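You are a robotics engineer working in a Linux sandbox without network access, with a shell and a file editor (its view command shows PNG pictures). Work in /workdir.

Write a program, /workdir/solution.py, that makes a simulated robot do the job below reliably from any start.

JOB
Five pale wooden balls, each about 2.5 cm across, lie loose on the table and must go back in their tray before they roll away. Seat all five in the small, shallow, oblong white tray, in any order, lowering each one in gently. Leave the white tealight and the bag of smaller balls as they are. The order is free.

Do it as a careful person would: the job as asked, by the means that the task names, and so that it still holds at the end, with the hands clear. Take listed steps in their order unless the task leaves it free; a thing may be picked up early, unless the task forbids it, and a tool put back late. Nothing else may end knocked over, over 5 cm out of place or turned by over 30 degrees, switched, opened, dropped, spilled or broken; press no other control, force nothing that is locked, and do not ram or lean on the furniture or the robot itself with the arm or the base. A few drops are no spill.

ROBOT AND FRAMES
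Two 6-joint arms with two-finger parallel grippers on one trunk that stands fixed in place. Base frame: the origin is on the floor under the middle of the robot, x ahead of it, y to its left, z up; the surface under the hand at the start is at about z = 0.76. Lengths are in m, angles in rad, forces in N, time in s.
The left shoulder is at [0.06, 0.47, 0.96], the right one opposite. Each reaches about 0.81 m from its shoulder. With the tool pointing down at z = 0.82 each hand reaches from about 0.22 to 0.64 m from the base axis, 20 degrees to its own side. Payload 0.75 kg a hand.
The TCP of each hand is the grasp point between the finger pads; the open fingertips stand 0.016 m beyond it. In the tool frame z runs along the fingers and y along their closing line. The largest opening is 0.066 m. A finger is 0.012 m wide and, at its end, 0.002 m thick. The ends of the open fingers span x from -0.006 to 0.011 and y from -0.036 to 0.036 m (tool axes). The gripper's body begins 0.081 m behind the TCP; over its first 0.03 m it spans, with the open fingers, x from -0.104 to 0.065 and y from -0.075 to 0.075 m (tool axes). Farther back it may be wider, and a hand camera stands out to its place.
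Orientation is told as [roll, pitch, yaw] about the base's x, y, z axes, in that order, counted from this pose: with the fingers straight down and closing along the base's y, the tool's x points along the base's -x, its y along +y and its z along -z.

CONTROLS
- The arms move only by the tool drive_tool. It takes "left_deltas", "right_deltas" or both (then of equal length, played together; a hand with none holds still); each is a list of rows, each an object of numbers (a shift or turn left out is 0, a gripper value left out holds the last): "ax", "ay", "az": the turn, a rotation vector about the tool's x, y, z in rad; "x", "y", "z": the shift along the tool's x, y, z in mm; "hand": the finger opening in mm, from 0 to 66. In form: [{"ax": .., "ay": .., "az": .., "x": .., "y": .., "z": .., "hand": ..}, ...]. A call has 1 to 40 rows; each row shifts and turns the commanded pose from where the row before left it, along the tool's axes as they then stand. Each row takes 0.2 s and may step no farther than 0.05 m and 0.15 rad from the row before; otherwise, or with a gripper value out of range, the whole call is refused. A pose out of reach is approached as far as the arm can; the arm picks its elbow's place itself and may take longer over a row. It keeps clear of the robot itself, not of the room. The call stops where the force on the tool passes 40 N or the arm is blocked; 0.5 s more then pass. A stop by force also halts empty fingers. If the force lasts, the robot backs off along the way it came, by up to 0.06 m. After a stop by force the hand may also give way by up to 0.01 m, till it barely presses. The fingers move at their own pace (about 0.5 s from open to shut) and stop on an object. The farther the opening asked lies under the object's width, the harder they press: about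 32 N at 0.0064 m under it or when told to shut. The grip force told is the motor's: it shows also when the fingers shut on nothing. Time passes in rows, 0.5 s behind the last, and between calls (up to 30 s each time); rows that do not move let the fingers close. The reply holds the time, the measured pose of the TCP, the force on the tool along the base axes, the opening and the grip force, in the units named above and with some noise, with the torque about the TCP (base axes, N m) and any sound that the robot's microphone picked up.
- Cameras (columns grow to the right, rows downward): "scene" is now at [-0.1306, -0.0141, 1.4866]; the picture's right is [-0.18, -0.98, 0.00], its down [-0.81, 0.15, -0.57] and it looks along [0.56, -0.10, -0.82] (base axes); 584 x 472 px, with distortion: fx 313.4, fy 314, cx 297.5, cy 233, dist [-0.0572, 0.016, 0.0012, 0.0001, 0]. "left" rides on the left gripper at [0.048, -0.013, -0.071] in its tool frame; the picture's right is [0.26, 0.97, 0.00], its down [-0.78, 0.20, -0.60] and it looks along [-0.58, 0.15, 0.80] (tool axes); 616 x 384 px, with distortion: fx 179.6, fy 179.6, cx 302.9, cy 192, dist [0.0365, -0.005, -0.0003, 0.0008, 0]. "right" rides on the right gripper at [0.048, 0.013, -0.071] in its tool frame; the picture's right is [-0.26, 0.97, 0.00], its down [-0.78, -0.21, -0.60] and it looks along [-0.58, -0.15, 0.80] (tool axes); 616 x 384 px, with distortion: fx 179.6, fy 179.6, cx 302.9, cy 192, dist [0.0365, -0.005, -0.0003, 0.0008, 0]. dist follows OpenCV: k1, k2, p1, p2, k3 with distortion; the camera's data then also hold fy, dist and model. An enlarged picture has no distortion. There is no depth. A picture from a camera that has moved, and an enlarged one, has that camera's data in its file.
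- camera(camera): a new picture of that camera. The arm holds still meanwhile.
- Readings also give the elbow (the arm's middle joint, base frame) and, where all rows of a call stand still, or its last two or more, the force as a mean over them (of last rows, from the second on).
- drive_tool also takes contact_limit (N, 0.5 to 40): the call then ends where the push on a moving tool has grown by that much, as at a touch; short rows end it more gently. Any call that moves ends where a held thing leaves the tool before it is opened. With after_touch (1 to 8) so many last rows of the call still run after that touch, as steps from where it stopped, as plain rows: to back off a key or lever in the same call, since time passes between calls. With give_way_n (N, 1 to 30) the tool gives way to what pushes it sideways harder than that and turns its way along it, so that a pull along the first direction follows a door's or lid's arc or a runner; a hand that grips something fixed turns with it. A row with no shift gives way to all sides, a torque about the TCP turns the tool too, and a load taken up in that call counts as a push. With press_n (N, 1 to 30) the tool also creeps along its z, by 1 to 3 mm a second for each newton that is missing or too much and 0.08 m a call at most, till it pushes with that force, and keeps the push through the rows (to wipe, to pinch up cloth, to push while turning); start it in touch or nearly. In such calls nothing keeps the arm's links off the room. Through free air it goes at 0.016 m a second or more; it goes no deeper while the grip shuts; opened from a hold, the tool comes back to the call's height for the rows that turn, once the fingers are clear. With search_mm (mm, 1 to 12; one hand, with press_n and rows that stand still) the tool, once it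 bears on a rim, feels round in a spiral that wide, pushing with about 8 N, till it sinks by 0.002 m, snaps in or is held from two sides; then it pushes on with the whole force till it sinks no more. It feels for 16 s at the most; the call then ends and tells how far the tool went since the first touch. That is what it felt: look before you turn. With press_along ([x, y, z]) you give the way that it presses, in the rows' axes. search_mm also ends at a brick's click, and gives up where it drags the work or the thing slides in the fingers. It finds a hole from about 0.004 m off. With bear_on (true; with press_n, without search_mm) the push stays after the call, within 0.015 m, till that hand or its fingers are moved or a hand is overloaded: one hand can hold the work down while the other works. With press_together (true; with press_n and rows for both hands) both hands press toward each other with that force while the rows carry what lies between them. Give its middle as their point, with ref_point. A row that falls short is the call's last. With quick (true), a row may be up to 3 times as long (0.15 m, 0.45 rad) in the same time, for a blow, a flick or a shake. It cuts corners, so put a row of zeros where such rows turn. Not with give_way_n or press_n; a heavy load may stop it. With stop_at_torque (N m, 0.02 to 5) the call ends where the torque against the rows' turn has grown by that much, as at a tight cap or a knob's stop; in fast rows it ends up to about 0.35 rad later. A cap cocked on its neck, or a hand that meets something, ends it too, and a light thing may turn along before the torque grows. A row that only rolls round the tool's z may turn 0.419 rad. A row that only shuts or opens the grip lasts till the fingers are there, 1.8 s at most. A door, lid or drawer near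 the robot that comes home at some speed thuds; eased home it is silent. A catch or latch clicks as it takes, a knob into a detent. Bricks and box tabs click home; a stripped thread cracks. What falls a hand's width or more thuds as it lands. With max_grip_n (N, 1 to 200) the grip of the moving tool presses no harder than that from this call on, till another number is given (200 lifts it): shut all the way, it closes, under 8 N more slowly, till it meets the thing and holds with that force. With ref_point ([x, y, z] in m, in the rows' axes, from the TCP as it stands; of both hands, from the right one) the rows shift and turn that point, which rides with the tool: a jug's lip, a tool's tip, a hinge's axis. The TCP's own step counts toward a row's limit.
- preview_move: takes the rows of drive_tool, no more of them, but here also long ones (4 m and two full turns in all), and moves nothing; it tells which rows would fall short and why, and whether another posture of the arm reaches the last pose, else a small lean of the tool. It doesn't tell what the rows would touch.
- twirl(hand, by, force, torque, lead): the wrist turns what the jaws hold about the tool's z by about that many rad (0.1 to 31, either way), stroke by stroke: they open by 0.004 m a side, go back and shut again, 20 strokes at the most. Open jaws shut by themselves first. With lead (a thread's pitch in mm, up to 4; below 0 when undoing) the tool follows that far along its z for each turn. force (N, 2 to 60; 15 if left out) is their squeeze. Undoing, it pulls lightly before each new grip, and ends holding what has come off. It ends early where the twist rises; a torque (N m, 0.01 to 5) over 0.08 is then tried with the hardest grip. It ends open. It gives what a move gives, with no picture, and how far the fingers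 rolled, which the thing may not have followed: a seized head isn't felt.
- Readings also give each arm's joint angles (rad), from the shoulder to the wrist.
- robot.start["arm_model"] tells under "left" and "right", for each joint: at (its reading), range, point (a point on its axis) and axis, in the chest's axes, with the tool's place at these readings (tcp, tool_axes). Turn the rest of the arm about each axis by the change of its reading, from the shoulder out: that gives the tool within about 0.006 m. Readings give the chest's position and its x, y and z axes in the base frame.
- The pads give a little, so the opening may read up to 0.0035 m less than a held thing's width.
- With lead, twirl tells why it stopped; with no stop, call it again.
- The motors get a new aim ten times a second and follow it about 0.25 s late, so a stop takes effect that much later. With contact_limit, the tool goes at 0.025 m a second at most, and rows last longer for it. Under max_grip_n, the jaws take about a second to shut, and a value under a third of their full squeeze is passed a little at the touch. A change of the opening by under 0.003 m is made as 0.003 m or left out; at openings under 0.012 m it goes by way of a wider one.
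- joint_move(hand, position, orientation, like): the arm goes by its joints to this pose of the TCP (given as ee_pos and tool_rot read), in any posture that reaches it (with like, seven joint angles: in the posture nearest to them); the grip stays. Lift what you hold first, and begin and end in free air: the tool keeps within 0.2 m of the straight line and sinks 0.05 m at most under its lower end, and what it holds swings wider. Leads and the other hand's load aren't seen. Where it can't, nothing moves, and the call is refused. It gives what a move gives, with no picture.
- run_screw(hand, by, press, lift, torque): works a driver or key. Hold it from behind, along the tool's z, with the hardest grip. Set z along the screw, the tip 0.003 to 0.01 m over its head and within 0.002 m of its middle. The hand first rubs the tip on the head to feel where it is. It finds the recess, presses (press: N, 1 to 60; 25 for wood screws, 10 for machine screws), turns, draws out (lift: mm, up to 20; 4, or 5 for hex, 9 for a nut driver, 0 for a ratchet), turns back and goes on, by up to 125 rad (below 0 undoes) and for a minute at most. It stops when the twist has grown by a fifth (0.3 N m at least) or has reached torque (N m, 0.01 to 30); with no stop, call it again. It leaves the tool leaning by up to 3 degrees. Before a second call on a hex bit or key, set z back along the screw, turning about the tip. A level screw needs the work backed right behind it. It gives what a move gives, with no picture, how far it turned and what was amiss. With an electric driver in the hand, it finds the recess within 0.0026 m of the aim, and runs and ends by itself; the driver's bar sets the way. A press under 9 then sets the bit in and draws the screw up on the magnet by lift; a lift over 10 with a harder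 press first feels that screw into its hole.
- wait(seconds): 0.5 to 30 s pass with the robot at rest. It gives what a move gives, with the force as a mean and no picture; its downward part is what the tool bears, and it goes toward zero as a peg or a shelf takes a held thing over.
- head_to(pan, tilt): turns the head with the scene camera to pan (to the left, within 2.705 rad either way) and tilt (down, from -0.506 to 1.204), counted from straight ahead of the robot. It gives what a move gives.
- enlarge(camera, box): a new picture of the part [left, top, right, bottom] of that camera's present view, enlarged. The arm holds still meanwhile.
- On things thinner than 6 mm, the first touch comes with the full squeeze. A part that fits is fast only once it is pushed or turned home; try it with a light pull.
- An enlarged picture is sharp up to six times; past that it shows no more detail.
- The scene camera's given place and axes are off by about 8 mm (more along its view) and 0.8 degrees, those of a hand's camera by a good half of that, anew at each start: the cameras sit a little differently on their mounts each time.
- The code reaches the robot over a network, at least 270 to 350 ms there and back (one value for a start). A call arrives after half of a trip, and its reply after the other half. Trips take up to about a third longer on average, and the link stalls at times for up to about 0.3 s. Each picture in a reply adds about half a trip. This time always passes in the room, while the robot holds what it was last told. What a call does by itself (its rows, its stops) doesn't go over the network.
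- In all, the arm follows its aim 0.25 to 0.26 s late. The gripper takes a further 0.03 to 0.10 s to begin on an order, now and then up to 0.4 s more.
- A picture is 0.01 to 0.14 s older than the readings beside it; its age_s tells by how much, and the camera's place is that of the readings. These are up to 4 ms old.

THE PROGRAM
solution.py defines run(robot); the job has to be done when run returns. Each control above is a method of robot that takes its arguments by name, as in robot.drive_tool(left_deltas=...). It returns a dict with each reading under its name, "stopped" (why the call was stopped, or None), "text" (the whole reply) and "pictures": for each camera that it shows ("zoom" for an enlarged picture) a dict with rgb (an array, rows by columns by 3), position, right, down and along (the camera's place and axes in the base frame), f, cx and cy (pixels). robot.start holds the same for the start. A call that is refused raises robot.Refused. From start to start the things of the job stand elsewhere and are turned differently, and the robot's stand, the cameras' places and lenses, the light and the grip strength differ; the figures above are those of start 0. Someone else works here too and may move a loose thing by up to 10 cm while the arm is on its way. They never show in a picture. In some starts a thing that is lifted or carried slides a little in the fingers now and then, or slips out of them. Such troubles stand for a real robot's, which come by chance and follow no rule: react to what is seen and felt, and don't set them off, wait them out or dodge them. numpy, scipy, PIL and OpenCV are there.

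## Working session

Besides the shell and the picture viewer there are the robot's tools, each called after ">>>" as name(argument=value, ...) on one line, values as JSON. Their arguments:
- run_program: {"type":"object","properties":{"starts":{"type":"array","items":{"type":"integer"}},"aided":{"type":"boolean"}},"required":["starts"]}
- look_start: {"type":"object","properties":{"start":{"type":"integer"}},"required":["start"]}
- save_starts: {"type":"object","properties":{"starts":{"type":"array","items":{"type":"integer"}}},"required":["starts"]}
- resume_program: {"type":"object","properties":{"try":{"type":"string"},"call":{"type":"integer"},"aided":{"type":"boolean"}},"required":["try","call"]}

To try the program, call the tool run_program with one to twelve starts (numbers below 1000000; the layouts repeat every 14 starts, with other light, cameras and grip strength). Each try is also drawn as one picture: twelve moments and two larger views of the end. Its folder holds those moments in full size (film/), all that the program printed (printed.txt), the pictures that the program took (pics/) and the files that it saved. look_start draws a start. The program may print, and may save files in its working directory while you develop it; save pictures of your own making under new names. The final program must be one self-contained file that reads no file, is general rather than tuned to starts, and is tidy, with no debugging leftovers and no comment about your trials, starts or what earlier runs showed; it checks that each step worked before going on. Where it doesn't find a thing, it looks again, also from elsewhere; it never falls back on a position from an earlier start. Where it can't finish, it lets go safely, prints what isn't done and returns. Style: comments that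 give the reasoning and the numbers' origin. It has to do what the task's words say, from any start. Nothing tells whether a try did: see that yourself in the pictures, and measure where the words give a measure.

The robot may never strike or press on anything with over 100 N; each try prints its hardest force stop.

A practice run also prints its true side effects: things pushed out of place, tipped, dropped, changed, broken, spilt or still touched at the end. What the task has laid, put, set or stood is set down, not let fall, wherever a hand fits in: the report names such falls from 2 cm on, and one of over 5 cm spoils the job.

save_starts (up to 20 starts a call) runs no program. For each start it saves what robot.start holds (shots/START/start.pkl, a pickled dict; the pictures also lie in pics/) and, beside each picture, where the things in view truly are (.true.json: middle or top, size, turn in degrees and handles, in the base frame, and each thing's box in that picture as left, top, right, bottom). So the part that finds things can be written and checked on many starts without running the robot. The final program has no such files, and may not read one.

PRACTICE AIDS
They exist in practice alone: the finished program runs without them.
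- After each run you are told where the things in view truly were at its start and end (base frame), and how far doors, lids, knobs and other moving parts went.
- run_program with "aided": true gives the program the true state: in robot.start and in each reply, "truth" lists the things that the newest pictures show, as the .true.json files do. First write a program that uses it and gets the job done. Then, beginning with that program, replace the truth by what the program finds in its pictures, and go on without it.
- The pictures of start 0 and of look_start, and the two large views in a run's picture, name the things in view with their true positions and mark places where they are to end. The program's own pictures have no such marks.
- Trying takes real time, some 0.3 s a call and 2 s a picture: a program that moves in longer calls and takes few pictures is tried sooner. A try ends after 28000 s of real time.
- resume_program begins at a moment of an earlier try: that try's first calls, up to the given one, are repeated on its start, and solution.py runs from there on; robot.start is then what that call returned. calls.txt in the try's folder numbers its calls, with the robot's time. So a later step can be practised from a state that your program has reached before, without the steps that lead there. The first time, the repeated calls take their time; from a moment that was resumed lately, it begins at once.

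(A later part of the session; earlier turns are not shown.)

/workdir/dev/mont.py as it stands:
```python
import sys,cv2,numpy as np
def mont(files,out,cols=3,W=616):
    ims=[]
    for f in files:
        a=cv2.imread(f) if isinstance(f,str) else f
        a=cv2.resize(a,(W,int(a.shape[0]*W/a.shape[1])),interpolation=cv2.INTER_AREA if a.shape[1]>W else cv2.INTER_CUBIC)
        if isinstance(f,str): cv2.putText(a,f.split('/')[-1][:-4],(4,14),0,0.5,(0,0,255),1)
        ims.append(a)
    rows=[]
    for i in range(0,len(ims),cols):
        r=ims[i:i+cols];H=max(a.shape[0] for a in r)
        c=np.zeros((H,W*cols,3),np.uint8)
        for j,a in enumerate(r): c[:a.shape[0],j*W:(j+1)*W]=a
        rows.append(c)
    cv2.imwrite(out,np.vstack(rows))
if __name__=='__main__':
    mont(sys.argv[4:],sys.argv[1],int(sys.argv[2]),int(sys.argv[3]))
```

```bash
cd /workdir; ls; ls dev runs; wc -l dev/main.py dev/footer.py; cat dev/main.py
```

```text
__pycache__
dev
pics
runs
shots
solution.py
start0
tmp.png
dev:
a.png
b.png
build.sh
cams.py
footer.py
k_0_left.png
k_0_right.png
k_7_left.png
k_7_right.png
lag.py
lag2.py
lag3.py
m0.png
m12.png
m16.png
m4.png
m8.png
main.py
main_v1.py
mont.py
percep.py
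probe_lag.py
rect.py
summ.py
t0.png
t1.py
t10.png
t10.py
t2.py
t3.py
t4.py
t5.py
t6.py
t7.py
t8.py
t9.py
util.py
vw.py

runs:
002_start0
002_start7
003_start0
003_start11
003_start5
003_start7
006_start11
006_start5
007_start5
008_start11
008_start5
008_start7
009_start5
 1061 dev/main.py
   86 dev/footer.py
 1147 total
"""Put five loose wooden balls into their tray.

The head camera surveys the table and says what lies where. Its mount and the arms'
readings are each off by far more than a pointed finger forgives on a ball, so every grasp
and every setting down is steered by the hand's own camera, calibrated on the fingertips.
One ball is moved at a time, and the table is surveyed anew after each, so whatever has
rolled, slipped or been moved meanwhile is simply found again. A ball that no hand can take
all the way is set down where the other hand reaches it.

Lengths are in m and angles in rad, in the base frame unless a comment says otherwise.
"""
from dataclasses import dataclass, field

import cv2
import numpy as np
from scipy import ndimage
from scipy.optimize import least_squares, minimize
from scipy.spatial.transform import Rotation

# The things, from the task's words and from measuring them.
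BALL_COUNT = 5
TABLE_Z = 0.76
BALL_R = 0.0125
BALL_Z = TABLE_Z + BALL_R
TEALIGHT_R = 0.019
TEALIGHT_TOP = TABLE_Z + 0.015
TRAY_HALF = np.array([0.075, 0.0375])  # outside of the rim: along, across
TRAY_CORNER = 0.009
TRAY_WALL = 0.0025
TRAY_FLOOR = 0.0035
RIM_Z = TABLE_Z + 0.024

# The hand, in tool axes. A finger is a wedge: its end is 10 mm wide and 2 mm thick, and
# it grows by 0.2 mm on either edge and by 0.42 mm outward for each mm behind the end.
TIP_Z = 0.016
PAD_X = 0.0025  # the middle of the x range given for the finger ends
TIP_HALF_WIDTH = 0.005
TIP_THICKNESS = 0.002
FINGER_FLARE = 0.2
FINGER_SLOPE = 0.42
PICK_OPENING = 0.044  # nearly 10 mm of play on either side of a ball
RELEASE_OPENING = 0.032  # frees the ball, yet fits between the tray's walls
GRIP_N = 20

# The arm, from arm_model: two links of about 0.3 m, then 0.2 m from the wrist to the TCP.
LINK = 0.303
WRIST_TO_TCP = 0.2
# Near full stretch the joints' friction reads as force: 28 N with the wrist 0.555 m from
# the shoulder, and the 40 N that stop a move at 0.59 m.
WRIST_EASY, WRIST_REACH = 0.555, 0.58
# Friction makes each joint trail its command by this angle. A shoulder that lifts the arm
# trails by more, in proportion to how far out the hand is.
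JOINT_LAG = np.array([0.003, 0.017, 0, 0.008, 0.002, 0.0045, 0.003])
LIFTING_LAG_PER_M = 0.047
DOWNWARD = np.diag([-1.0, 1.0, -1.0])  # tool axes at roll = pitch = yaw = 0
UP = np.array([0.0, 0.0, 1.0])

# A carried ball passes this far over the table: clear of the 25 mm of other balls and the
# rim, yet so low that it has little way to fall if it slips.
CARRY_GAP = 0.039
# Speeds in m a row (0.2 s).
TRAVEL_STEP = 0.04
CARRY_STEP = 0.012
SINK_STEP = 0.008
GENTLE_STEP = 0.003

# Pictures of a survey as (x, y, half width): the table's front within the arms' reach, and
# a closer and wider look for when something is missing.
FRONT_TILES = [(0.41, y, 0.27) for y in (0.4, 0.14, -0.14, -0.4)]
FINE_TILES = [(x, y, 0.2) for y in (0.5, 0.3, 0.1, -0.1, -0.3, -0.5) for x in (0.33, 0.48)]


class Miss(Exception):
    """A step did not work. The hand withdraws, and the table is surveyed anew."""


def unit(v):
    return v / np.linalg.norm(v, axis=-1, keepdims=True)


def flat_distance(a, b):
    return np.linalg.norm((np.asarray(a) - b)[..., :2], axis=-1)


def turn_about(vector):
    return Rotation.from_rotvec(vector).as_matrix()


def turn_vector(matrix):
    return Rotation.from_matrix(matrix).as_rotvec()


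def grid_of(xs, ys, z):
    return np.stack(np.meshgrid(xs, ys, [z], indexing="ij"), axis=-1)[:, :, 0]


@dataclass
class Tray:
    centre: np.ndarray  # of the rim
    yaw: float  # of the long side

    def to_local(self, points):
        return (points - self.centre) @ turn_about(self.yaw * UP)

    def to_base(self, points):
        return points @ turn_about(self.yaw * UP).T + self.centre

    def outside_by(self, points):
        """Level distance of points from the rim's outer edge, negative within it."""
        over = np.abs(self.to_local(points)[..., :2]) - (TRAY_HALF - TRAY_CORNER)
        return np.linalg.norm(np.maximum(over, 0), axis=-1) + np.minimum(over.max(axis=-1), 0) - TRAY_CORNER


@dataclass
class Table:
    """What a survey found."""
    tray: Tray = None
    loose: list = field(default_factory=list)
    seated: list = field(default_factory=list)
    tealight: np.ndarray = None

    def shifted(self, by):
        return Table(self.tray and Tray(self.tray.centre + by, self.tray.yaw),
                     [ball + by for ball in self.loose], [ball + by for ball in self.seated],
                     None if self.tealight is None else self.tealight + by)

    def obstacles(self, but=None):
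        """The round things as spheres (centre, radius), without the ball that lies at `but`."""
        spheres = [(ball, BALL_R) for ball in self.loose + self.seated
                   if but is None or flat_distance(ball, but) > BALL_R]
        if self.tealight is not None:
            spheres.append((self.tealight - 0.006 * UP, TEALIGHT_R + 0.001))
        return spheres


# ---------------------------------------------------------------- seeing

class View:
    """A picture with its camera, optionally placed otherwise than the robot reports it."""

    def __init__(self, picture, position=None, axes=None):
        self.position = np.asarray(picture["position"], float) if position is None else position
        self.axes = camera_axes(picture) if axes is None else axes
        self.f = np.array([picture["f"], picture.get("fy", picture["f"])])
        self.centre = np.array([picture["cx"], picture["cy"]])
        self.dist = np.asarray(picture.get("dist", np.zeros(5)), float)
        # Logarithms make differences independent of exposure and colour cast; the 8 grey
        # levels added keep the grain in dark parts from blowing up.
        rgb = cv2.GaussianBlur(np.asarray(picture["rgb"], np.float32), (0, 0), 0.8) + 8
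        grey = rgb.mean(axis=2)
        self.raw_light = np.log(grey)
        # Pale wood is about 0.2 warmer than the white things round it, in sun and shade.
        warmth = np.log(rgb[..., 0] / rgb[..., 2])
        # Where even blue is clipped, a ball can't be told from the table.
        self.glare = (rgb[..., 2] > 255).astype(np.float32)
        # The robot's own parts are dark and not warm. What they hide counts as unseen (NaN).
        dark = (grey < 0.42 * np.percentile(grey, 80)) & (warmth < np.median(warmth) + 0.12)
        hidden = ndimage.binary_dilation(dark, iterations=2)
        self.warmth = np.where(hidden, np.nan, warmth)
        self.light = np.where(hidden, np.nan, self.raw_light)

    def project(self, points):
        local = (points - self.position) @ self.axes
        # The clip keeps the distortion polynomial from folding far points into the picture.
        x, y = np.moveaxis(np.clip(local[..., :2] / np.maximum(local[..., 2:], 1e-6), -2, 2), -1, 0)
        k1, k2, p1, p2, k3 = self.dist
        r2 = x * x + y * y
        k = 1 + r2 * (k1 + r2 * (k2 + r2 * k3))
        return np.stack([x * k + 2 * p1 * x * y + p2 * (r2 + 2 * x * x),
                         y * k + 2 * p2 * x * y + p1 * (r2 + 2 * y * y)], axis=-1) * self.f + self.centre

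    def sample(self, image, points):
        pixels = self.project(points)
        return ndimage.map_coordinates(image, [pixels[..., 1], pixels[..., 0]], order=1, cval=np.nan)

    def at_height(self, point, z):
        """Where the line of sight through a point meets the level z."""
        sight = point - self.position
        return self.position + sight * (z - self.position[2]) / sight[2]

    def box_round(self, point, half_width):
        """The box to enlarge that shows this far to the left and right of a point."""
        rows, cols = self.light.shape
        half = self.f[0] * half_width / np.linalg.norm(point - self.position)
        half = np.clip(half, cols / 12, cols / 2) * np.array([1, rows / cols])  # six times at most
        middle = np.clip(self.project(point), half, [cols, rows] - half)
        return [int(v) for v in (*(middle - half), *(middle + half))]

    def rings(self, centres, scales, count):
        """Circles of so many ball radii that face the camera, as [centre, spoke, scale, xyz]."""
        sight = unit(centres - self.position)
        across = unit(np.cross(sight, self.axes[:, 1]))
        angle = np.arange(count)[:, None] * 2 * np.pi / count
        spokes = np.cos(angle) * across[..., None, :] + np.sin(angle) * np.cross(sight, across)[..., None, :]
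        return centres[..., None, None, :] + spokes[..., None, :] * BALL_R * np.asarray(scales)[:, None]

    def hide_ball(self, centre):
        outline = self.project(self.rings(centre, [1.15], 24)[:, 0])
        mask = cv2.fillConvexPoly(np.zeros(self.light.shape, np.uint8), outline.astype(np.int32), 1) > 0
        self.light[mask] = self.warmth[mask] = np.nan


def camera_axes(picture):
    return np.array([picture[name] for name in ("right", "down", "along")], float).T


@dataclass
class Sighting:
    centre: np.ndarray  # the distance follows from the ball's known size
    arc: float  # share of the outline that was found
    seen: float  # share of the outline that was neither hidden nor in glare


def fit_ball(view, guess):
    """Fit a sphere's outline to where the warmth falls off round a guess. None if there is none."""
    rng = np.random.default_rng(0)
    centre, count = guess, 72
    for span in (0.6, 0.25):  # in radii: first widely round the guess, then closely round the fit
        angle = BALL_R / np.linalg.norm(centre - view.position)
        pixel = 1 / (angle * view.f[0])  # in radii
        points = view.rings(centre, np.arange(1 - span - 2 * pixel, 1 + span + 2 * pixel, pixel / 3), count)
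        profile = view.sample(view.warmth, points)
        gap = max(3, int(0.09 / pixel))  # a pixel or 3 % of the radius, whichever is more
        fall = ndimage.uniform_filter1d(np.nan_to_num(profile[:, :-2 * gap] - profile[:, 2 * gap:]), gap | 1)
        spokes = np.flatnonzero(fall.max(axis=1) > 0.012)  # above the grain
        if len(spokes) < 12:
            return None
        rays = unit(points[spokes, fall[spokes].argmax(axis=1) + gap] - view.position)
        weight = np.minimum(fall[spokes].max(axis=1), 0.06)
        tolerance = max(0.03, 0.6 * pixel) * angle
        # A sphere's outline is a cone of rays, and any three rays fix a cone. Take the one
        # of about the right size that most rays agree with, and fit it to those.
        a, b, c = rays[np.argsort(rng.random((150, len(rays))))[:, :3].T]
        axes = unit(np.cross(b - a, c - a))
        cosines = np.abs(axes @ rays.T)
        openings = np.arccos(np.minimum(np.abs(np.sum(axes * a, axis=1)), 1))
        agree = np.abs(np.arccos(np.minimum(cosines, 1)) - openings[:, None]) < tolerance
        agree &= (np.abs(openings / angle - 1) < 0.35)[:, None]
        keep = agree[(agree @ weight).argmax()]
        for _ in range(3):
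            if keep.sum() < 12:
                return None
            cone = np.linalg.lstsq(rays[keep] * weight[keep, None], weight[keep], rcond=None)[0]
            opening = np.arccos(min(1 / np.linalg.norm(cone), 1))
            if not 0.5 < opening / angle < 2:
                return None
            keep = np.abs(np.arccos(np.minimum(rays @ unit(cone), 1)) - opening) < tolerance
        centre = view.position + unit(cone) * BALL_R / np.sin(opening)
    rim = view.rings(centre, [0.88, 1.12], count)
    seen = np.isfinite(view.sample(view.warmth, rim)).all(axis=1) & ~(view.sample(view.glare, rim[:, 0]) > 0.5)
    seen[spokes[keep]] = True
    # Wood's outline is a strong step; the faintly warm wax of a tealight gives a third of it.
    if not keep.any() or np.percentile(weight[keep], 75) < 0.045:
        return None
    return Sighting(centre, keep.sum() / count, seen.mean())


def find_balls(view, middle, reach, tray=None, slack=0.12):
    """Balls that lie within reach of a point, the clearest first.

    slack is how far the size may differ from that of a ball on the table at that place.
    """
    steps = np.arange(-reach, reach, 0.003)
    grid = grid_of(middle[0] + steps, middle[1] + steps, middle[2])
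    shown = np.isfinite(view.sample(view.raw_light, grid))
    # Candidates are warmer inside a ball's outline than outside it. In glare only a thin
    # crescent keeps its colour, hence the warmest of three inner rings.
    warmth = view.sample(view.warmth, view.rings(grid[shown], [0.6, 0.78, 0.95, 1.35], 16))
    excess = np.nan_to_num(np.fmax.reduce(warmth[..., :3], axis=-1) - warmth[..., 3])
    score = np.zeros(shown.shape)
    score[shown] = np.tanh(excess / 0.05).mean(axis=-1)
    score = ndimage.gaussian_filter(score, 0.7)
    peaks = (score == ndimage.maximum_filter(score, 3)) & (score > 0.15)
    found = []
    for guess in grid[peaks][np.argsort(-score[peaks])[:40]]:
        ball = fit_ball(view, guess)
        if ball is None or ball.centre[2] >= view.position[2]:
            continue
        size = (view.position[2] - middle[2]) / (view.position[2] - ball.centre[2])
        # In the tray, walls and neighbours hide much of an outline, but nothing else is
        # warm. Outside it, tape and wooden things are: their outlines are at most 0.6 round.
        in_tray = tray is not None and tray.outside_by(view.at_height(ball.centre, middle[2])) < 0
        is_round = ball.arc > 0.3 if in_tray else ball.arc > max(0.42, 0.75 * ball.seen)
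        if is_round and abs(size - 1) < slack:
            found.append(ball)
    balls = []
    for ball in sorted(found, key=lambda b: -b.arc):
        place = view.at_height(ball.centre, middle[2])
        if all(flat_distance(place, view.at_height(b.centre, middle[2])) > 1.5 * BALL_R for b in balls):
            balls.append(ball)
    return balls


def find_tealight(view, middle, reach):
    """The best white disc of a tealight's size, as (score of 1 at most, centre of its top)."""
    step = 0.001
    steps = np.arange(-reach, reach, step)
    grid = grid_of(middle[0] + steps, middle[1] + steps, TEALIGHT_TOP)
    light = view.sample(view.light, grid)
    score = np.zeros(light.shape)
    angles = np.arange(24) * 2 * np.pi / 24
    for spoke in np.stack([np.cos(angles), np.sin(angles)], axis=1):
        inner, outer = (np.roll(light, -np.round(spoke * (TEALIGHT_R + d) / step).astype(int), (0, 1))
                        for d in (-0.003, 0.002))
        score += np.nan_to_num(np.tanh((inner - outer) / 0.06)) / len(angles)
< truncated lines 372-844 >
...(point, half_width)
        # What lies 15 cm ahead of the TCP is in the middle of the view above the fingers.
        arm.move(point + shift - 0.15 * axes[:, 2], axes)
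        view = arm.look(point + shift, half_width)
        view.position = view.position - shift
        arm.park()
        return view

    def survey(self, look, tiles):
        """Look over the table in overlapping pictures, given as (x, y, half width)."""
        table, trays, tealights, sightings = Table(), [], [], []
        for x, y, half_width in tiles:
            middle = np.array([x, y, BALL_Z])
            view = look(middle, half_width)
            trays.append(search_tray(view, np.array([x, y, RIM_Z]), 0.18, np.radians(range(0, 180, 3))))
            tealights.append(find_tealight(view, middle, 0.22))
            sightings += [(ball.arc, view.at_height(ball.centre, BALL_Z)) for ball in find_balls(view, middle, 0.27)]
        # A whole rim scores 0.8, veins and shadows up to 0.2.
        score, tray = max(trays, key=lambda found: found[0])
        if score > 0.35:
            view = look(tray.centre, 0.13)
            table.tray = fit_tray(view, tray, 0.02, 0)[0]
            places = balls_by_tray(view, table.tray)
            table.seated = [place for place in places if table.tray.outside_by(place) < 0]
            sightings += [(0, place - TRAY_FLOOR * UP) for place in places]
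        for _, place in sorted(sightings, key=lambda found: -found[0]):
            outside = table.tray is None or table.tray.outside_by(place) > 0
            if outside and all(flat_distance(place, other) > 1.5 * BALL_R for other in table.loose):
                table.loose.append(place)
        score, tealight = max(tealights, key=lambda found: found[0])
        if score > 0.5:
            table.tealight = tealight
        return table

    def offset(self, arm, place):
        """How far from the head camera's place this arm will find a thing, by the nearest landmark."""
        known = [(flat_distance(place, at) + (0 if by is arm else 0.15), shift) for by, at, shift in self.landmarks]
        return min(reversed(known), key=lambda mark: mark[0])[1] if known else np.zeros(3)

    def seen_by(self, arm, table, place):
        """The survey as this arm will find it round a place."""
        return table.shifted(self.offset(arm, place) + arm.table_rise * UP)

    # -- picking

    def sight_ball(self, arm, expected, reach):
        """The ball nearest to where one is expected, by the hand's camera."""
        balls = find_balls(arm.look(expected, 1.6 * (reach + BALL_R)), expected, reach, slack=0.2)
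        if not balls:
            raise Miss("the ball is no longer where it was")
        return min((ball.centre for ball in balls), key=lambda centre: flat_distance(centre, expected))

    def approach(self, arm, place, table):
        """Come down to 3.5 cm over a ball, and learn the twist on the way. Returns where the ball is."""
        expected = ball = place + self.offset(arm, place)
        axes = plan_pick(arm, ball, table.shifted(ball - place))[1]
        if axes is None:
            raise Miss("the ball is out of reach")
        # The first view is taken from 3 cm to the side, so that the views show the twist
        # about all three axes. Unmeasured, it and the head camera can add up to 5 cm.
        aside = 0.03 * unit(np.cross(ball - arm.shoulder, UP)) * arm.outward
        sightings = []
        for away, reach in ((0.085 * UP + aside, 0.055), (0.07 * UP, 0.018), (0.035 * UP, 0.012)):
            arm.go(grasp_point(ball, axes) + away, axes, SINK_STEP if sightings else TRAVEL_STEP)
            ball = self.sight_ball(arm, ball, reach)
            position, true_axes = arm.pose()
            sightings.append((*arm.reading(), (ball - position) @ true_axes))
        arm.learn_twist(sightings)
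        position, true_axes = arm.pose()
        ball = position + true_axes @ sightings[-1][2]
        # The head camera is off by up to 3 cm, but by much the same at neighbouring places.
        if flat_distance(ball, expected) > (0.02 if self.landmarks else 0.04):
            raise Miss("the ball has been moved")
        return ball

    def pick(self, arm, place, table):
        """Grasp the ball that the survey shows at a place, and lift it."""
        if not arm.calibrated:
            arm.calibrate()
        arm.open_to(PICK_OPENING)
        ball = self.approach(arm, place, table)
        axes = plan_pick(arm, ball, table.shifted(ball - place))[1]
        if axes is None:
            raise Miss("the ball is out of reach")
        for _ in range(3):
            if arm.pose()[0][2] < ball[2] + 0.02 or np.linalg.norm(turn_vector(arm.pose()[1].T @ axes)) > 0.04:
                arm.go(grasp_point(ball, axes) + 0.045 * UP, axes, 2 * SINK_STEP)
            # At 26 mm the tips are still above the ball; at 12 mm they stand on both sides of it.
            for height, step in ((0.026, SINK_STEP), (0.012, SINK_STEP), (0, GENTLE_STEP)):
                arm.go(grasp_point(ball, axes) + height * UP, axes, step)
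                ball = self.sight_ball(arm, ball, 0.012)
            position, true_axes = arm.pose()
            # The pads are 13 mm wide there. Along y the closing fingers centre the ball.
            if (np.abs((grasp_point(ball, axes) - position) @ true_axes) < [0.0025, 0.003, 0.002]).all():
                break
        else:
            raise Miss("the fingers could not be centred on the ball")
        arm.table_rise = ball[2] - BALL_Z
        self.landmarks.append((arm, place, (ball - place) * [1, 1, 0]))
        arm.drive([{"hand": 0}], max_grip_n=GRIP_N)
        if not 1.6 * BALL_R < arm.opening() < 2.2 * BALL_R:  # the pads give by up to 3.5 mm
            arm.open_to(PICK_OPENING)
            raise Miss("the fingers did not close on the ball")
        arm.held = (ball - position) @ true_axes * [1, 0, 1]

    # -- setting down

    def carry(self, arm, over, axes):
        """Bring the held ball over a point, low and slowly, so that it has little way to fall."""
        z = BALL_Z + arm.table_rise + CARRY_GAP
        position, now = arm.pose()
        low = z - (position + now @ arm.held)[2]
        if low > 0.006:
            arm.go(position + low * UP, now, SINK_STEP)
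        arm.go(np.array([over[0], over[1], z]) - axes @ arm.held, axes, CARRY_STEP)

    def check_held(self, arm):
        """See where the ball sits in the fingers now: it may have slid."""
        view = View(arm.picture(arm.held, 0.03), arm.lens.position, arm.lens.axes)
        ball = fit_ball(view, arm.held)
        if ball is not None and ball.arc > 0.3 and np.linalg.norm(ball.centre - arm.held) < 0.012:
            arm.held = ball.centre * [1, 0, 1]

    def lower(self, arm, centre, axes, opening):
        """Lower the held ball till it rests with its centre there, let go and rise."""
        self.check_held(arm)
        # If a fingertip is lower than the ball's underside, it is the tip that lands.
        tips = finger_points(opening, TIP_Z - arm.held[2]) @ axes.T
        landing = centre + max(-tips[:, 2].min() - BALL_R, 0) * UP - axes @ arm.held
        arm.go(landing + 0.027 * UP, axes, SINK_STEP)  # lined up just above the rim
        # The force reading is mostly friction, so a touch is told by the hand staying behind.
        # The soft joints make about a newton of each mm, so short steps keep it light.
        for height, behind in ((0.017, 0.004), (0.008, 0.004), (-0.002, 0.002), (-0.005, 0.002), (-0.008, 0.002)):
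            arm.go(landing + height * UP, axes, GENTLE_STEP)
            above = arm.pose()[0][2] - landing[2]
            if above - height > behind:
                arm.drive([row((above - height) * UP @ arm.reading()[1])])  # take the push back
                break
        if above > 0.01:
            raise Miss("something is in the way under the ball")
        position = arm.pose()[0]
        arm.open_to(opening)
        for height in (0.01, 0.04):
            arm.move(position + height * UP, axes, SINK_STEP)

    def sight_tray(self, arm, expected, reach):
        """The tray by the hand's camera, the balls seen in it, and whether an end and a long side were clear."""
        position, axes = arm.pose()
        ball = position + axes @ arm.held
        view = arm.look(ball + axes @ [0.03, 0, 0.02], 0.11)
        view.hide_ball(ball)
        tray, clear = fit_tray(view, expected, reach, 0.002)
        seated = [place for place in balls_by_tray(view, tray) if tray.outside_by(place) < 0]
        return tray, seated, clear

    def seat(self, arm, table):
        """Set the held ball into the tray."""
        around = table.tray and self.seen_by(arm, table, table.tray.centre)
        axes = around and plan_seat(arm, around)[1]
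        if axes is None:
            raise Miss("the tray is out of sight or reach")
        self.carry(arm, lookout(around.tray, axes), axes)
        tray, near, clear = self.sight_tray(arm, around.tray, 0.05)
        if not clear.all():
            raise Miss("the tray is no longer where it was")
        if flat_distance(tray.centre, around.tray.centre) < 0.015:
            self.landmarks.append((arm, table.tray.centre, (tray.centre - table.tray.centre) * [1, 1, 0]))
        # The fingers hide the tray's far part; there the survey tells where the balls are.
        surveyed = [tray.to_base(table.tray.to_local(ball)) for ball in table.seated]
        seated = near + [ball for ball in surveyed if all(flat_distance(ball, other) > BALL_R for other in near)]
        _, axes, spot = plan_seat(arm, Table(tray, seated=seated), axes)
        if axes is None:
            raise Miss("the tray is out of reach")
        self.carry(arm, spot, axes)
        again, _, clear = self.sight_tray(arm, tray, 0.007)
        if not clear.any():
            raise Miss("the tray is no longer where it was")
        # Lengthwise and across, only what was clearly seen corrects the place.
        local = tray.to_local(spot)
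        local[:2] += clear * (tray.to_local(again.to_base(local)) - local)[:2]
        spot = tray.to_base(local)
        spot[2] = BALL_Z + arm.table_rise + TRAY_FLOOR
        self.lower(arm, spot, axes, RELEASE_OPENING)

    def rest(self, arm, taker, table):
        """Set the held ball down on a free part of the table."""
        axes, spot = plan_rest(arm, taker, table)
        if axes is None:
            raise Miss("there is no free place for the ball")
        spot = spot + self.offset(arm, spot) + arm.table_rise * UP
        self.carry(arm, spot, axes)
        self.lower(arm, spot, axes, PICK_OPENING)

    def deliver(self, arm, taker, table):
        """Bring the held ball into the tray or to a taker, and failing that onto the table."""
        for attempt in range(5):
            try:
                if attempt:
                    # Carry it out of the head camera's way, but stay over the table, and look again.
                    aside = np.array([0.34, np.clip(arm.pose()[0][1] + 0.25 * arm.outward, -0.5, 0.36), BALL_Z])
                    self.carry(arm, aside, min(hand_poses(arm, aside), key=lambda pose: pose[1])[0])
                    table = self.survey(self.look_by_head, FRONT_TILES)
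                if taker is None and attempt < 3:
                    return self.seat(arm, table)
                return self.rest(arm, taker or arm, table)
            except Miss as miss:
                if arm.held is None:
                    raise
                print(f"Looking again: {miss}.")
        raise Miss("the ball could not be set down")

    def let_go(self, arm):
        """The last resort for a held ball: sink till something bears it, and open."""
        position, axes = arm.pose()
        arm.drive([row(-GENTLE_STEP * UP @ axes)] * int((position[2] - BALL_Z + 0.03) / GENTLE_STEP), contact_limit=12)
        arm.ways[:] = 0
        arm.open_to(RELEASE_OPENING)

    # -- the whole

    def choose(self, table):
        """The easiest next move as (arm, ball, the arm to pass it to or None), or None."""
        if table.tray is None:
            return None
        seat_cost = {arm: plan_seat(arm, self.seen_by(arm, table, table.tray.centre))[0] for arm in self.arms}
        options = []
        for arm, other in (self.arms, self.arms[::-1]):
            for index, ball in enumerate(table.loose):
                failed = sum(by is arm and flat_distance(ball, at) < 0.02 for by, at in self.failures)
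                if failed >= 3:
                    continue
                around = self.seen_by(arm, table, ball)
                cost = plan_pick(arm, around.loose[index], around)[0] + 15 * failed
                options.append((cost + seat_cost[arm], arm, ball, None))
                # Passing a ball on means grasping it twice, so it has to be clearly easier.
                if seat_cost[other] < seat_cost[arm]:
                    options.append((cost + seat_cost[other] + 12, arm, ball, other))
        best = min(options, key=lambda option: option[0], default=(np.inf,))
        return best[1:] if np.isfinite(best[0]) else None

    def next_move(self):
        """Survey ever more thoroughly till the job is seen to be done or there is a move to make."""
        for look, tiles in ((self.look_by_head, FRONT_TILES), (self.look_by_head, FINE_TILES),
                            (self.look_by_hand, FINE_TILES)):
            table = self.survey(look, tiles)
            if len(table.seated) >= BALL_COUNT:
                break
            move = self.choose(table)
            if move:
                return table, move
        return table, None

    def run(self):
        for arm in self.arms:
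            arm.park()
        self.robot.head_to(pan=0.0, tilt=0.95)  # the table's front lies across the picture's middle
        self.head = View(self.robot.camera(camera="scene")["pictures"]["scene"])
        for moves_left in range(5 * BALL_COUNT, -1, -1):
            table, move = self.next_move()
            if move is None or not moves_left:
                break
            arm, ball, taker = move
            try:
                self.pick(arm, ball, table)
                table.loose = [other for other in table.loose if other is not ball]
                self.deliver(arm, taker, table)
            except (Miss, self.robot.Refused) as miss:
                print(f"Trying again: {miss}.")
                self.failures.append((arm, ball))
                self.landmarks.clear()  # one of them may be what misled the hand
                if arm.held is not None:
                    self.let_go(arm)
            arm.park()
        if len(table.seated) >= BALL_COUNT:
            print("All five balls lie in the tray.")
        elif table.tray is None:
            print("Not done: the tray was not found.")
        else:
            print(f"Not done: {len(table.seated)} of the five balls are seen in the tray, "
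                  f"and {len(table.loose)} on the table could not be moved there.")


def run(robot):
    Job(robot).run()
```

```bash
cd /workdir; cat dev/footer.py; cat dev/vw.py; cat dev/build.sh
```

```text
# ======================= development logging =======================
import pickle as _pk, sys as _sys, traceback as _tb
_VIEWS = []; _TRUTH = {}; _LINES = []
np.set_printoptions(precision=4, suppress=True, linewidth=200)
def _say(*a):
    _LINES.append(' '.join(str(x) for x in a))
_print = print
def print(*a):
    _say('PRINT', *a)
class _Spy:
    def __init__(s, r): s._r = r; s.start = r.start; s.Refused = r.Refused; s.n = 0; s.note(r.start)
    def note(s, x):
        _TRUTH['raw'] = x.get('truth')
        if x.get('truth'):
            _TRUTH['balls'] = [t['centre'] for t in x['truth'] if t['name'] == 'large wooden ball']
            for t in x['truth']:
                if t['name'] in ('ball tray', 'tealight'): _TRUTH[t['name']] = (t['centre'], t['yaw'])
    def __getattr__(s, name):
        def f(**k):
            x = getattr(s._r, name)(**k); s.n += 1; _TRUTH['n'] = s.n; s.note(x)
            if name == 'drive_tool':
                h = 'left' if 'left_deltas' in k else 'right'
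                who = [fr.name for fr in _tb.extract_stack()[:-1] if fr.name not in ('drive', 'move', 'go', 'g')][-1]
                extra = [l for l in x['text'].split('\n') if 'sound' in l or 'heard' in l]
                _say('   ', s.n, x['clock'], who, h, len(k[h + '_deltas']), x[h + '_ee_pos'], 'F%.0f' % np.linalg.norm(x[h + '_wrist_force']), x[h + '_gripper_width'], x[h + '_grip_force'], ('STOP ' + x['stopped']) if x['stopped'] else '', *extra)
                pass
            return x
        return f
_vinit = View.__init__
def _vi(self, picture, position=None, axes=None):
    _vinit(self, picture, position, axes)
    names = [fr.name for fr in _tb.extract_stack()[:-1] if fr.name != 'g']
    p = {k: v for k, v in picture.items() if k != 'rgb'}
    self.rec = dict(pic=p, png=cv2.imencode('.png', np.asarray(picture['rgb']))[1], position=self.position, axes=self.axes, stack=names[-3:], truth=dict(_TRUTH), calls=[])
    _VIEWS.append(self.rec)
View.__init__ = _vi
def _plain(x):
    if isinstance(x, Tray): return dict(centre=x.centre, yaw=x.yaw)
    if isinstance(x, Sighting): return dict(centre=x.centre, arc=x.arc, seen=x.seen)
    if isinstance(x, (list, tuple)): return [_plain(y) for y in x]
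    return x
def _recv(f):
    def g(view, *a, **k):
        r = f(view, *a, **k); view.rec['calls'].append((f.__name__, _plain(a), k, _plain(r))); return r
    return g
find_balls, search_tray, refine_tray, locate_camera, find_tealight = map(_recv, (find_balls, search_tray, refine_tray, locate_camera, find_tealight))
View.hide_ball = _recv(View.hide_ball)
def _wrap(cls, name, show):
    f = getattr(cls, name)
    def g(self, *a, **k):
        r = f(self, *a, **k); _say(name, '[v%d]' % (len(_VIEWS) - 1), show(self, a, r)); return r
    setattr(cls, name, g)
_mm = lambda v: (np.asarray(v) * 1000).round(1).tolist()
def _err(p):
    B = _TRUTH.get('balls')
    return _mm(min((p - b for b in np.array(B)), key=np.linalg.norm)) if B else ''
_wrap(Job, 'survey', lambda s, a, t: f"tray {t.tray and (_mm(t.tray.centre[:2]), round(float(np.degrees(t.tray.yaw)), 1))} loose {[_mm(b[:2]) for b in t.loose]} seated {[_mm(t.tray.to_local(b)[:2]) for b in t.seated]} tea {t.tealight}")
_wrap(Job, 'choose', lambda s, a, r: r and (r[0].side, _mm(r[1]), r[2] and r[2].side))
_wrap(Job, 'sight_ball', lambda s, a, r: None if r is None else f"{_mm(r)} vs expected {_mm(r - a[1])} tool {_mm((r - a[0].pose()[0]) @ a[0].pose()[1])} err {_err(r)} arcs {[(round(float(b['arc']), 2), round(float(b['seen']), 2)) for b in _VIEWS[-1]['calls'][-1][3]]}")
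_wrap(Arm, 'learn_twist', lambda s, a, r: np.degrees(turn_vector(s.twist)).round(1))
_wrap(Arm, 'calibrate', lambda s, a, r: (s.side, s.calibrated, _mm(s.lens.position)))
_wrap(Job, 'check_held', lambda s, a, r: a[0].held is not None and _mm(a[0].held))
def _tr(s, a, r):
    c = [c for c in _VIEWS[-1]['calls'] if c[0] == 'refine_tray'][-1][3]
    T = _TRUTH.get('ball tray'); t = c[0]
    e = f"err {_mm(t['centre'] - T[0] - [0, 0, .012])} {(np.degrees(t['yaw']) - T[1] + 90) % 180 - 90:.1f}" if T else ''
    return f"{r[2]} vs expected {_mm(t['centre'] - a[1].centre)} {np.degrees(t['yaw'] - a[1].yaw):.1f} {e} ev {[(len(x), round(float(np.mean(x)), 2) if len(x) else 0) for x in c[1]]} balls {r and [_mm(r[0].to_local(b)[:2]) for b in r[1]]}"
_wrap(Job, 'sight_tray', _tr)
_mv = Arm.move
def g(self, position, axes, *a):
    r = _mv(self, position, axes, *a); p, ax = self.pose()
    _LINES[-1] += f" | off {_mm(p - position)} {np.degrees(np.linalg.norm(turn_vector(ax.T @ axes))):.1f}"
    return r
Arm.move = g
_wrap(Job, 'lower', lambda s, a, r: f"at {_mm(a[1])} lean {np.degrees(np.arccos(-a[2][2, 2])):.0f} roll {np.degrees(np.arcsin(a[2][2, 1])):.0f}")
_run = run
def run(robot):
    try:
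        _run(_Spy(robot))
    except Exception:
        _say('PRINT', _tb.format_exc())
    _pk.dump(_VIEWS, open('views.pkl', 'wb')); open('log.txt', 'w').write('\n'.join(_LINES) + '\n')
    for l in _LINES:
        if l.startswith('PRINT'): _print(l[6:])
import pickle,sys,numpy as np,cv2,importlib,glob
sys.path.insert(0,'/workdir/dev')
from mont import mont
import main as M
np.set_printoptions(precision=4,suppress=True,linewidth=200)
def rundir(r):
    g=sorted(glob.glob(f'/workdir/runs/{r}'))+sorted(glob.glob(f'/workdir/runs/{r}*'))
    return g[0]
def load(r): return pickle.load(open(rundir(r)+'/views.pkl','rb'))
def rgb(rec): return cv2.imdecode(rec['png'],1)
def view(rec):
    p=dict(rec['pic']); p['rgb']=rgb(rec)
    return M.View(p,rec['position'],rec['axes'])
def outline(t,inset=0):
    a=np.linspace(0,np.pi/2,6); P=[]
    H=M.TRAY_HALF-M.TRAY_CORNER; r=M.TRAY_CORNER-inset
    for k,(sx,sy) in enumerate([(1,1),(-1,1),(-1,-1),(1,-1)]):
        for b in a+k*np.pi/2: P.append([sx*H[0]+r*np.cos(b),sy*H[1]+r*np.sin(b),0])
    P=np.array(P); Q=[]
    for i in range(len(P)):
        for s in np.linspace(0,1,8,endpoint=False): Q.append(P[i]*(1-s)+P[(i+1)%len(P)]*s)
    return t.to_base(np.array(Q))
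def draw(rec,idx='',stretch=False,marks=True):
    v=view(rec); im=np.ascontiguousarray(rgb(rec)[...,::-1])
    if stretch:
        g=im.astype(float); lo=np.percentile(g[g.mean(2)>100],1) if (g.mean(2)>100).any() else 0; hi=np.percentile(g,99.5)
        im=np.clip((g-lo)/(hi-lo+1)*255,0,255).astype(np.uint8)
    if marks:
      for name,a,k,r in rec['calls']:
        if name=='find_balls':
            for b in r:
                o=v.project(v.rings(b['centre'],[1],24)[:,0]); 
                for p in o: cv2.circle(im,tuple(int(x) for x in p),1,(0,0,255),-1)
        if name=='refine_tray':
            t=M.Tray(**r[0])
            for p in v.project(outline(t)): cv2.circle(im,tuple(int(x) for x in p),1,(0,160,0),-1)
    cv2.putText(im,f"{idx} {rec['stack'][-2]}",(5,18),0,0.55,(255,0,255),2)
    return im
if __name__=='__main__':
    V=load(sys.argv[1]); opts=[a for a in sys.argv[2:] if not a.isdigit()]; ids=[int(a) for a in sys.argv[2:] if a.isdigit()]
    cols=2 if len(ids)<=6 else 3
    mont([draw(V[i],i,'s' in opts,'n' not in opts) for i in ids],'/workdir/tmp.png',cols,616 if cols==2 else 500)
cat /workdir/dev/main.py /workdir/dev/footer.py > /workdir/solution.py; python3 -m py_compile /workdir/solution.py
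```

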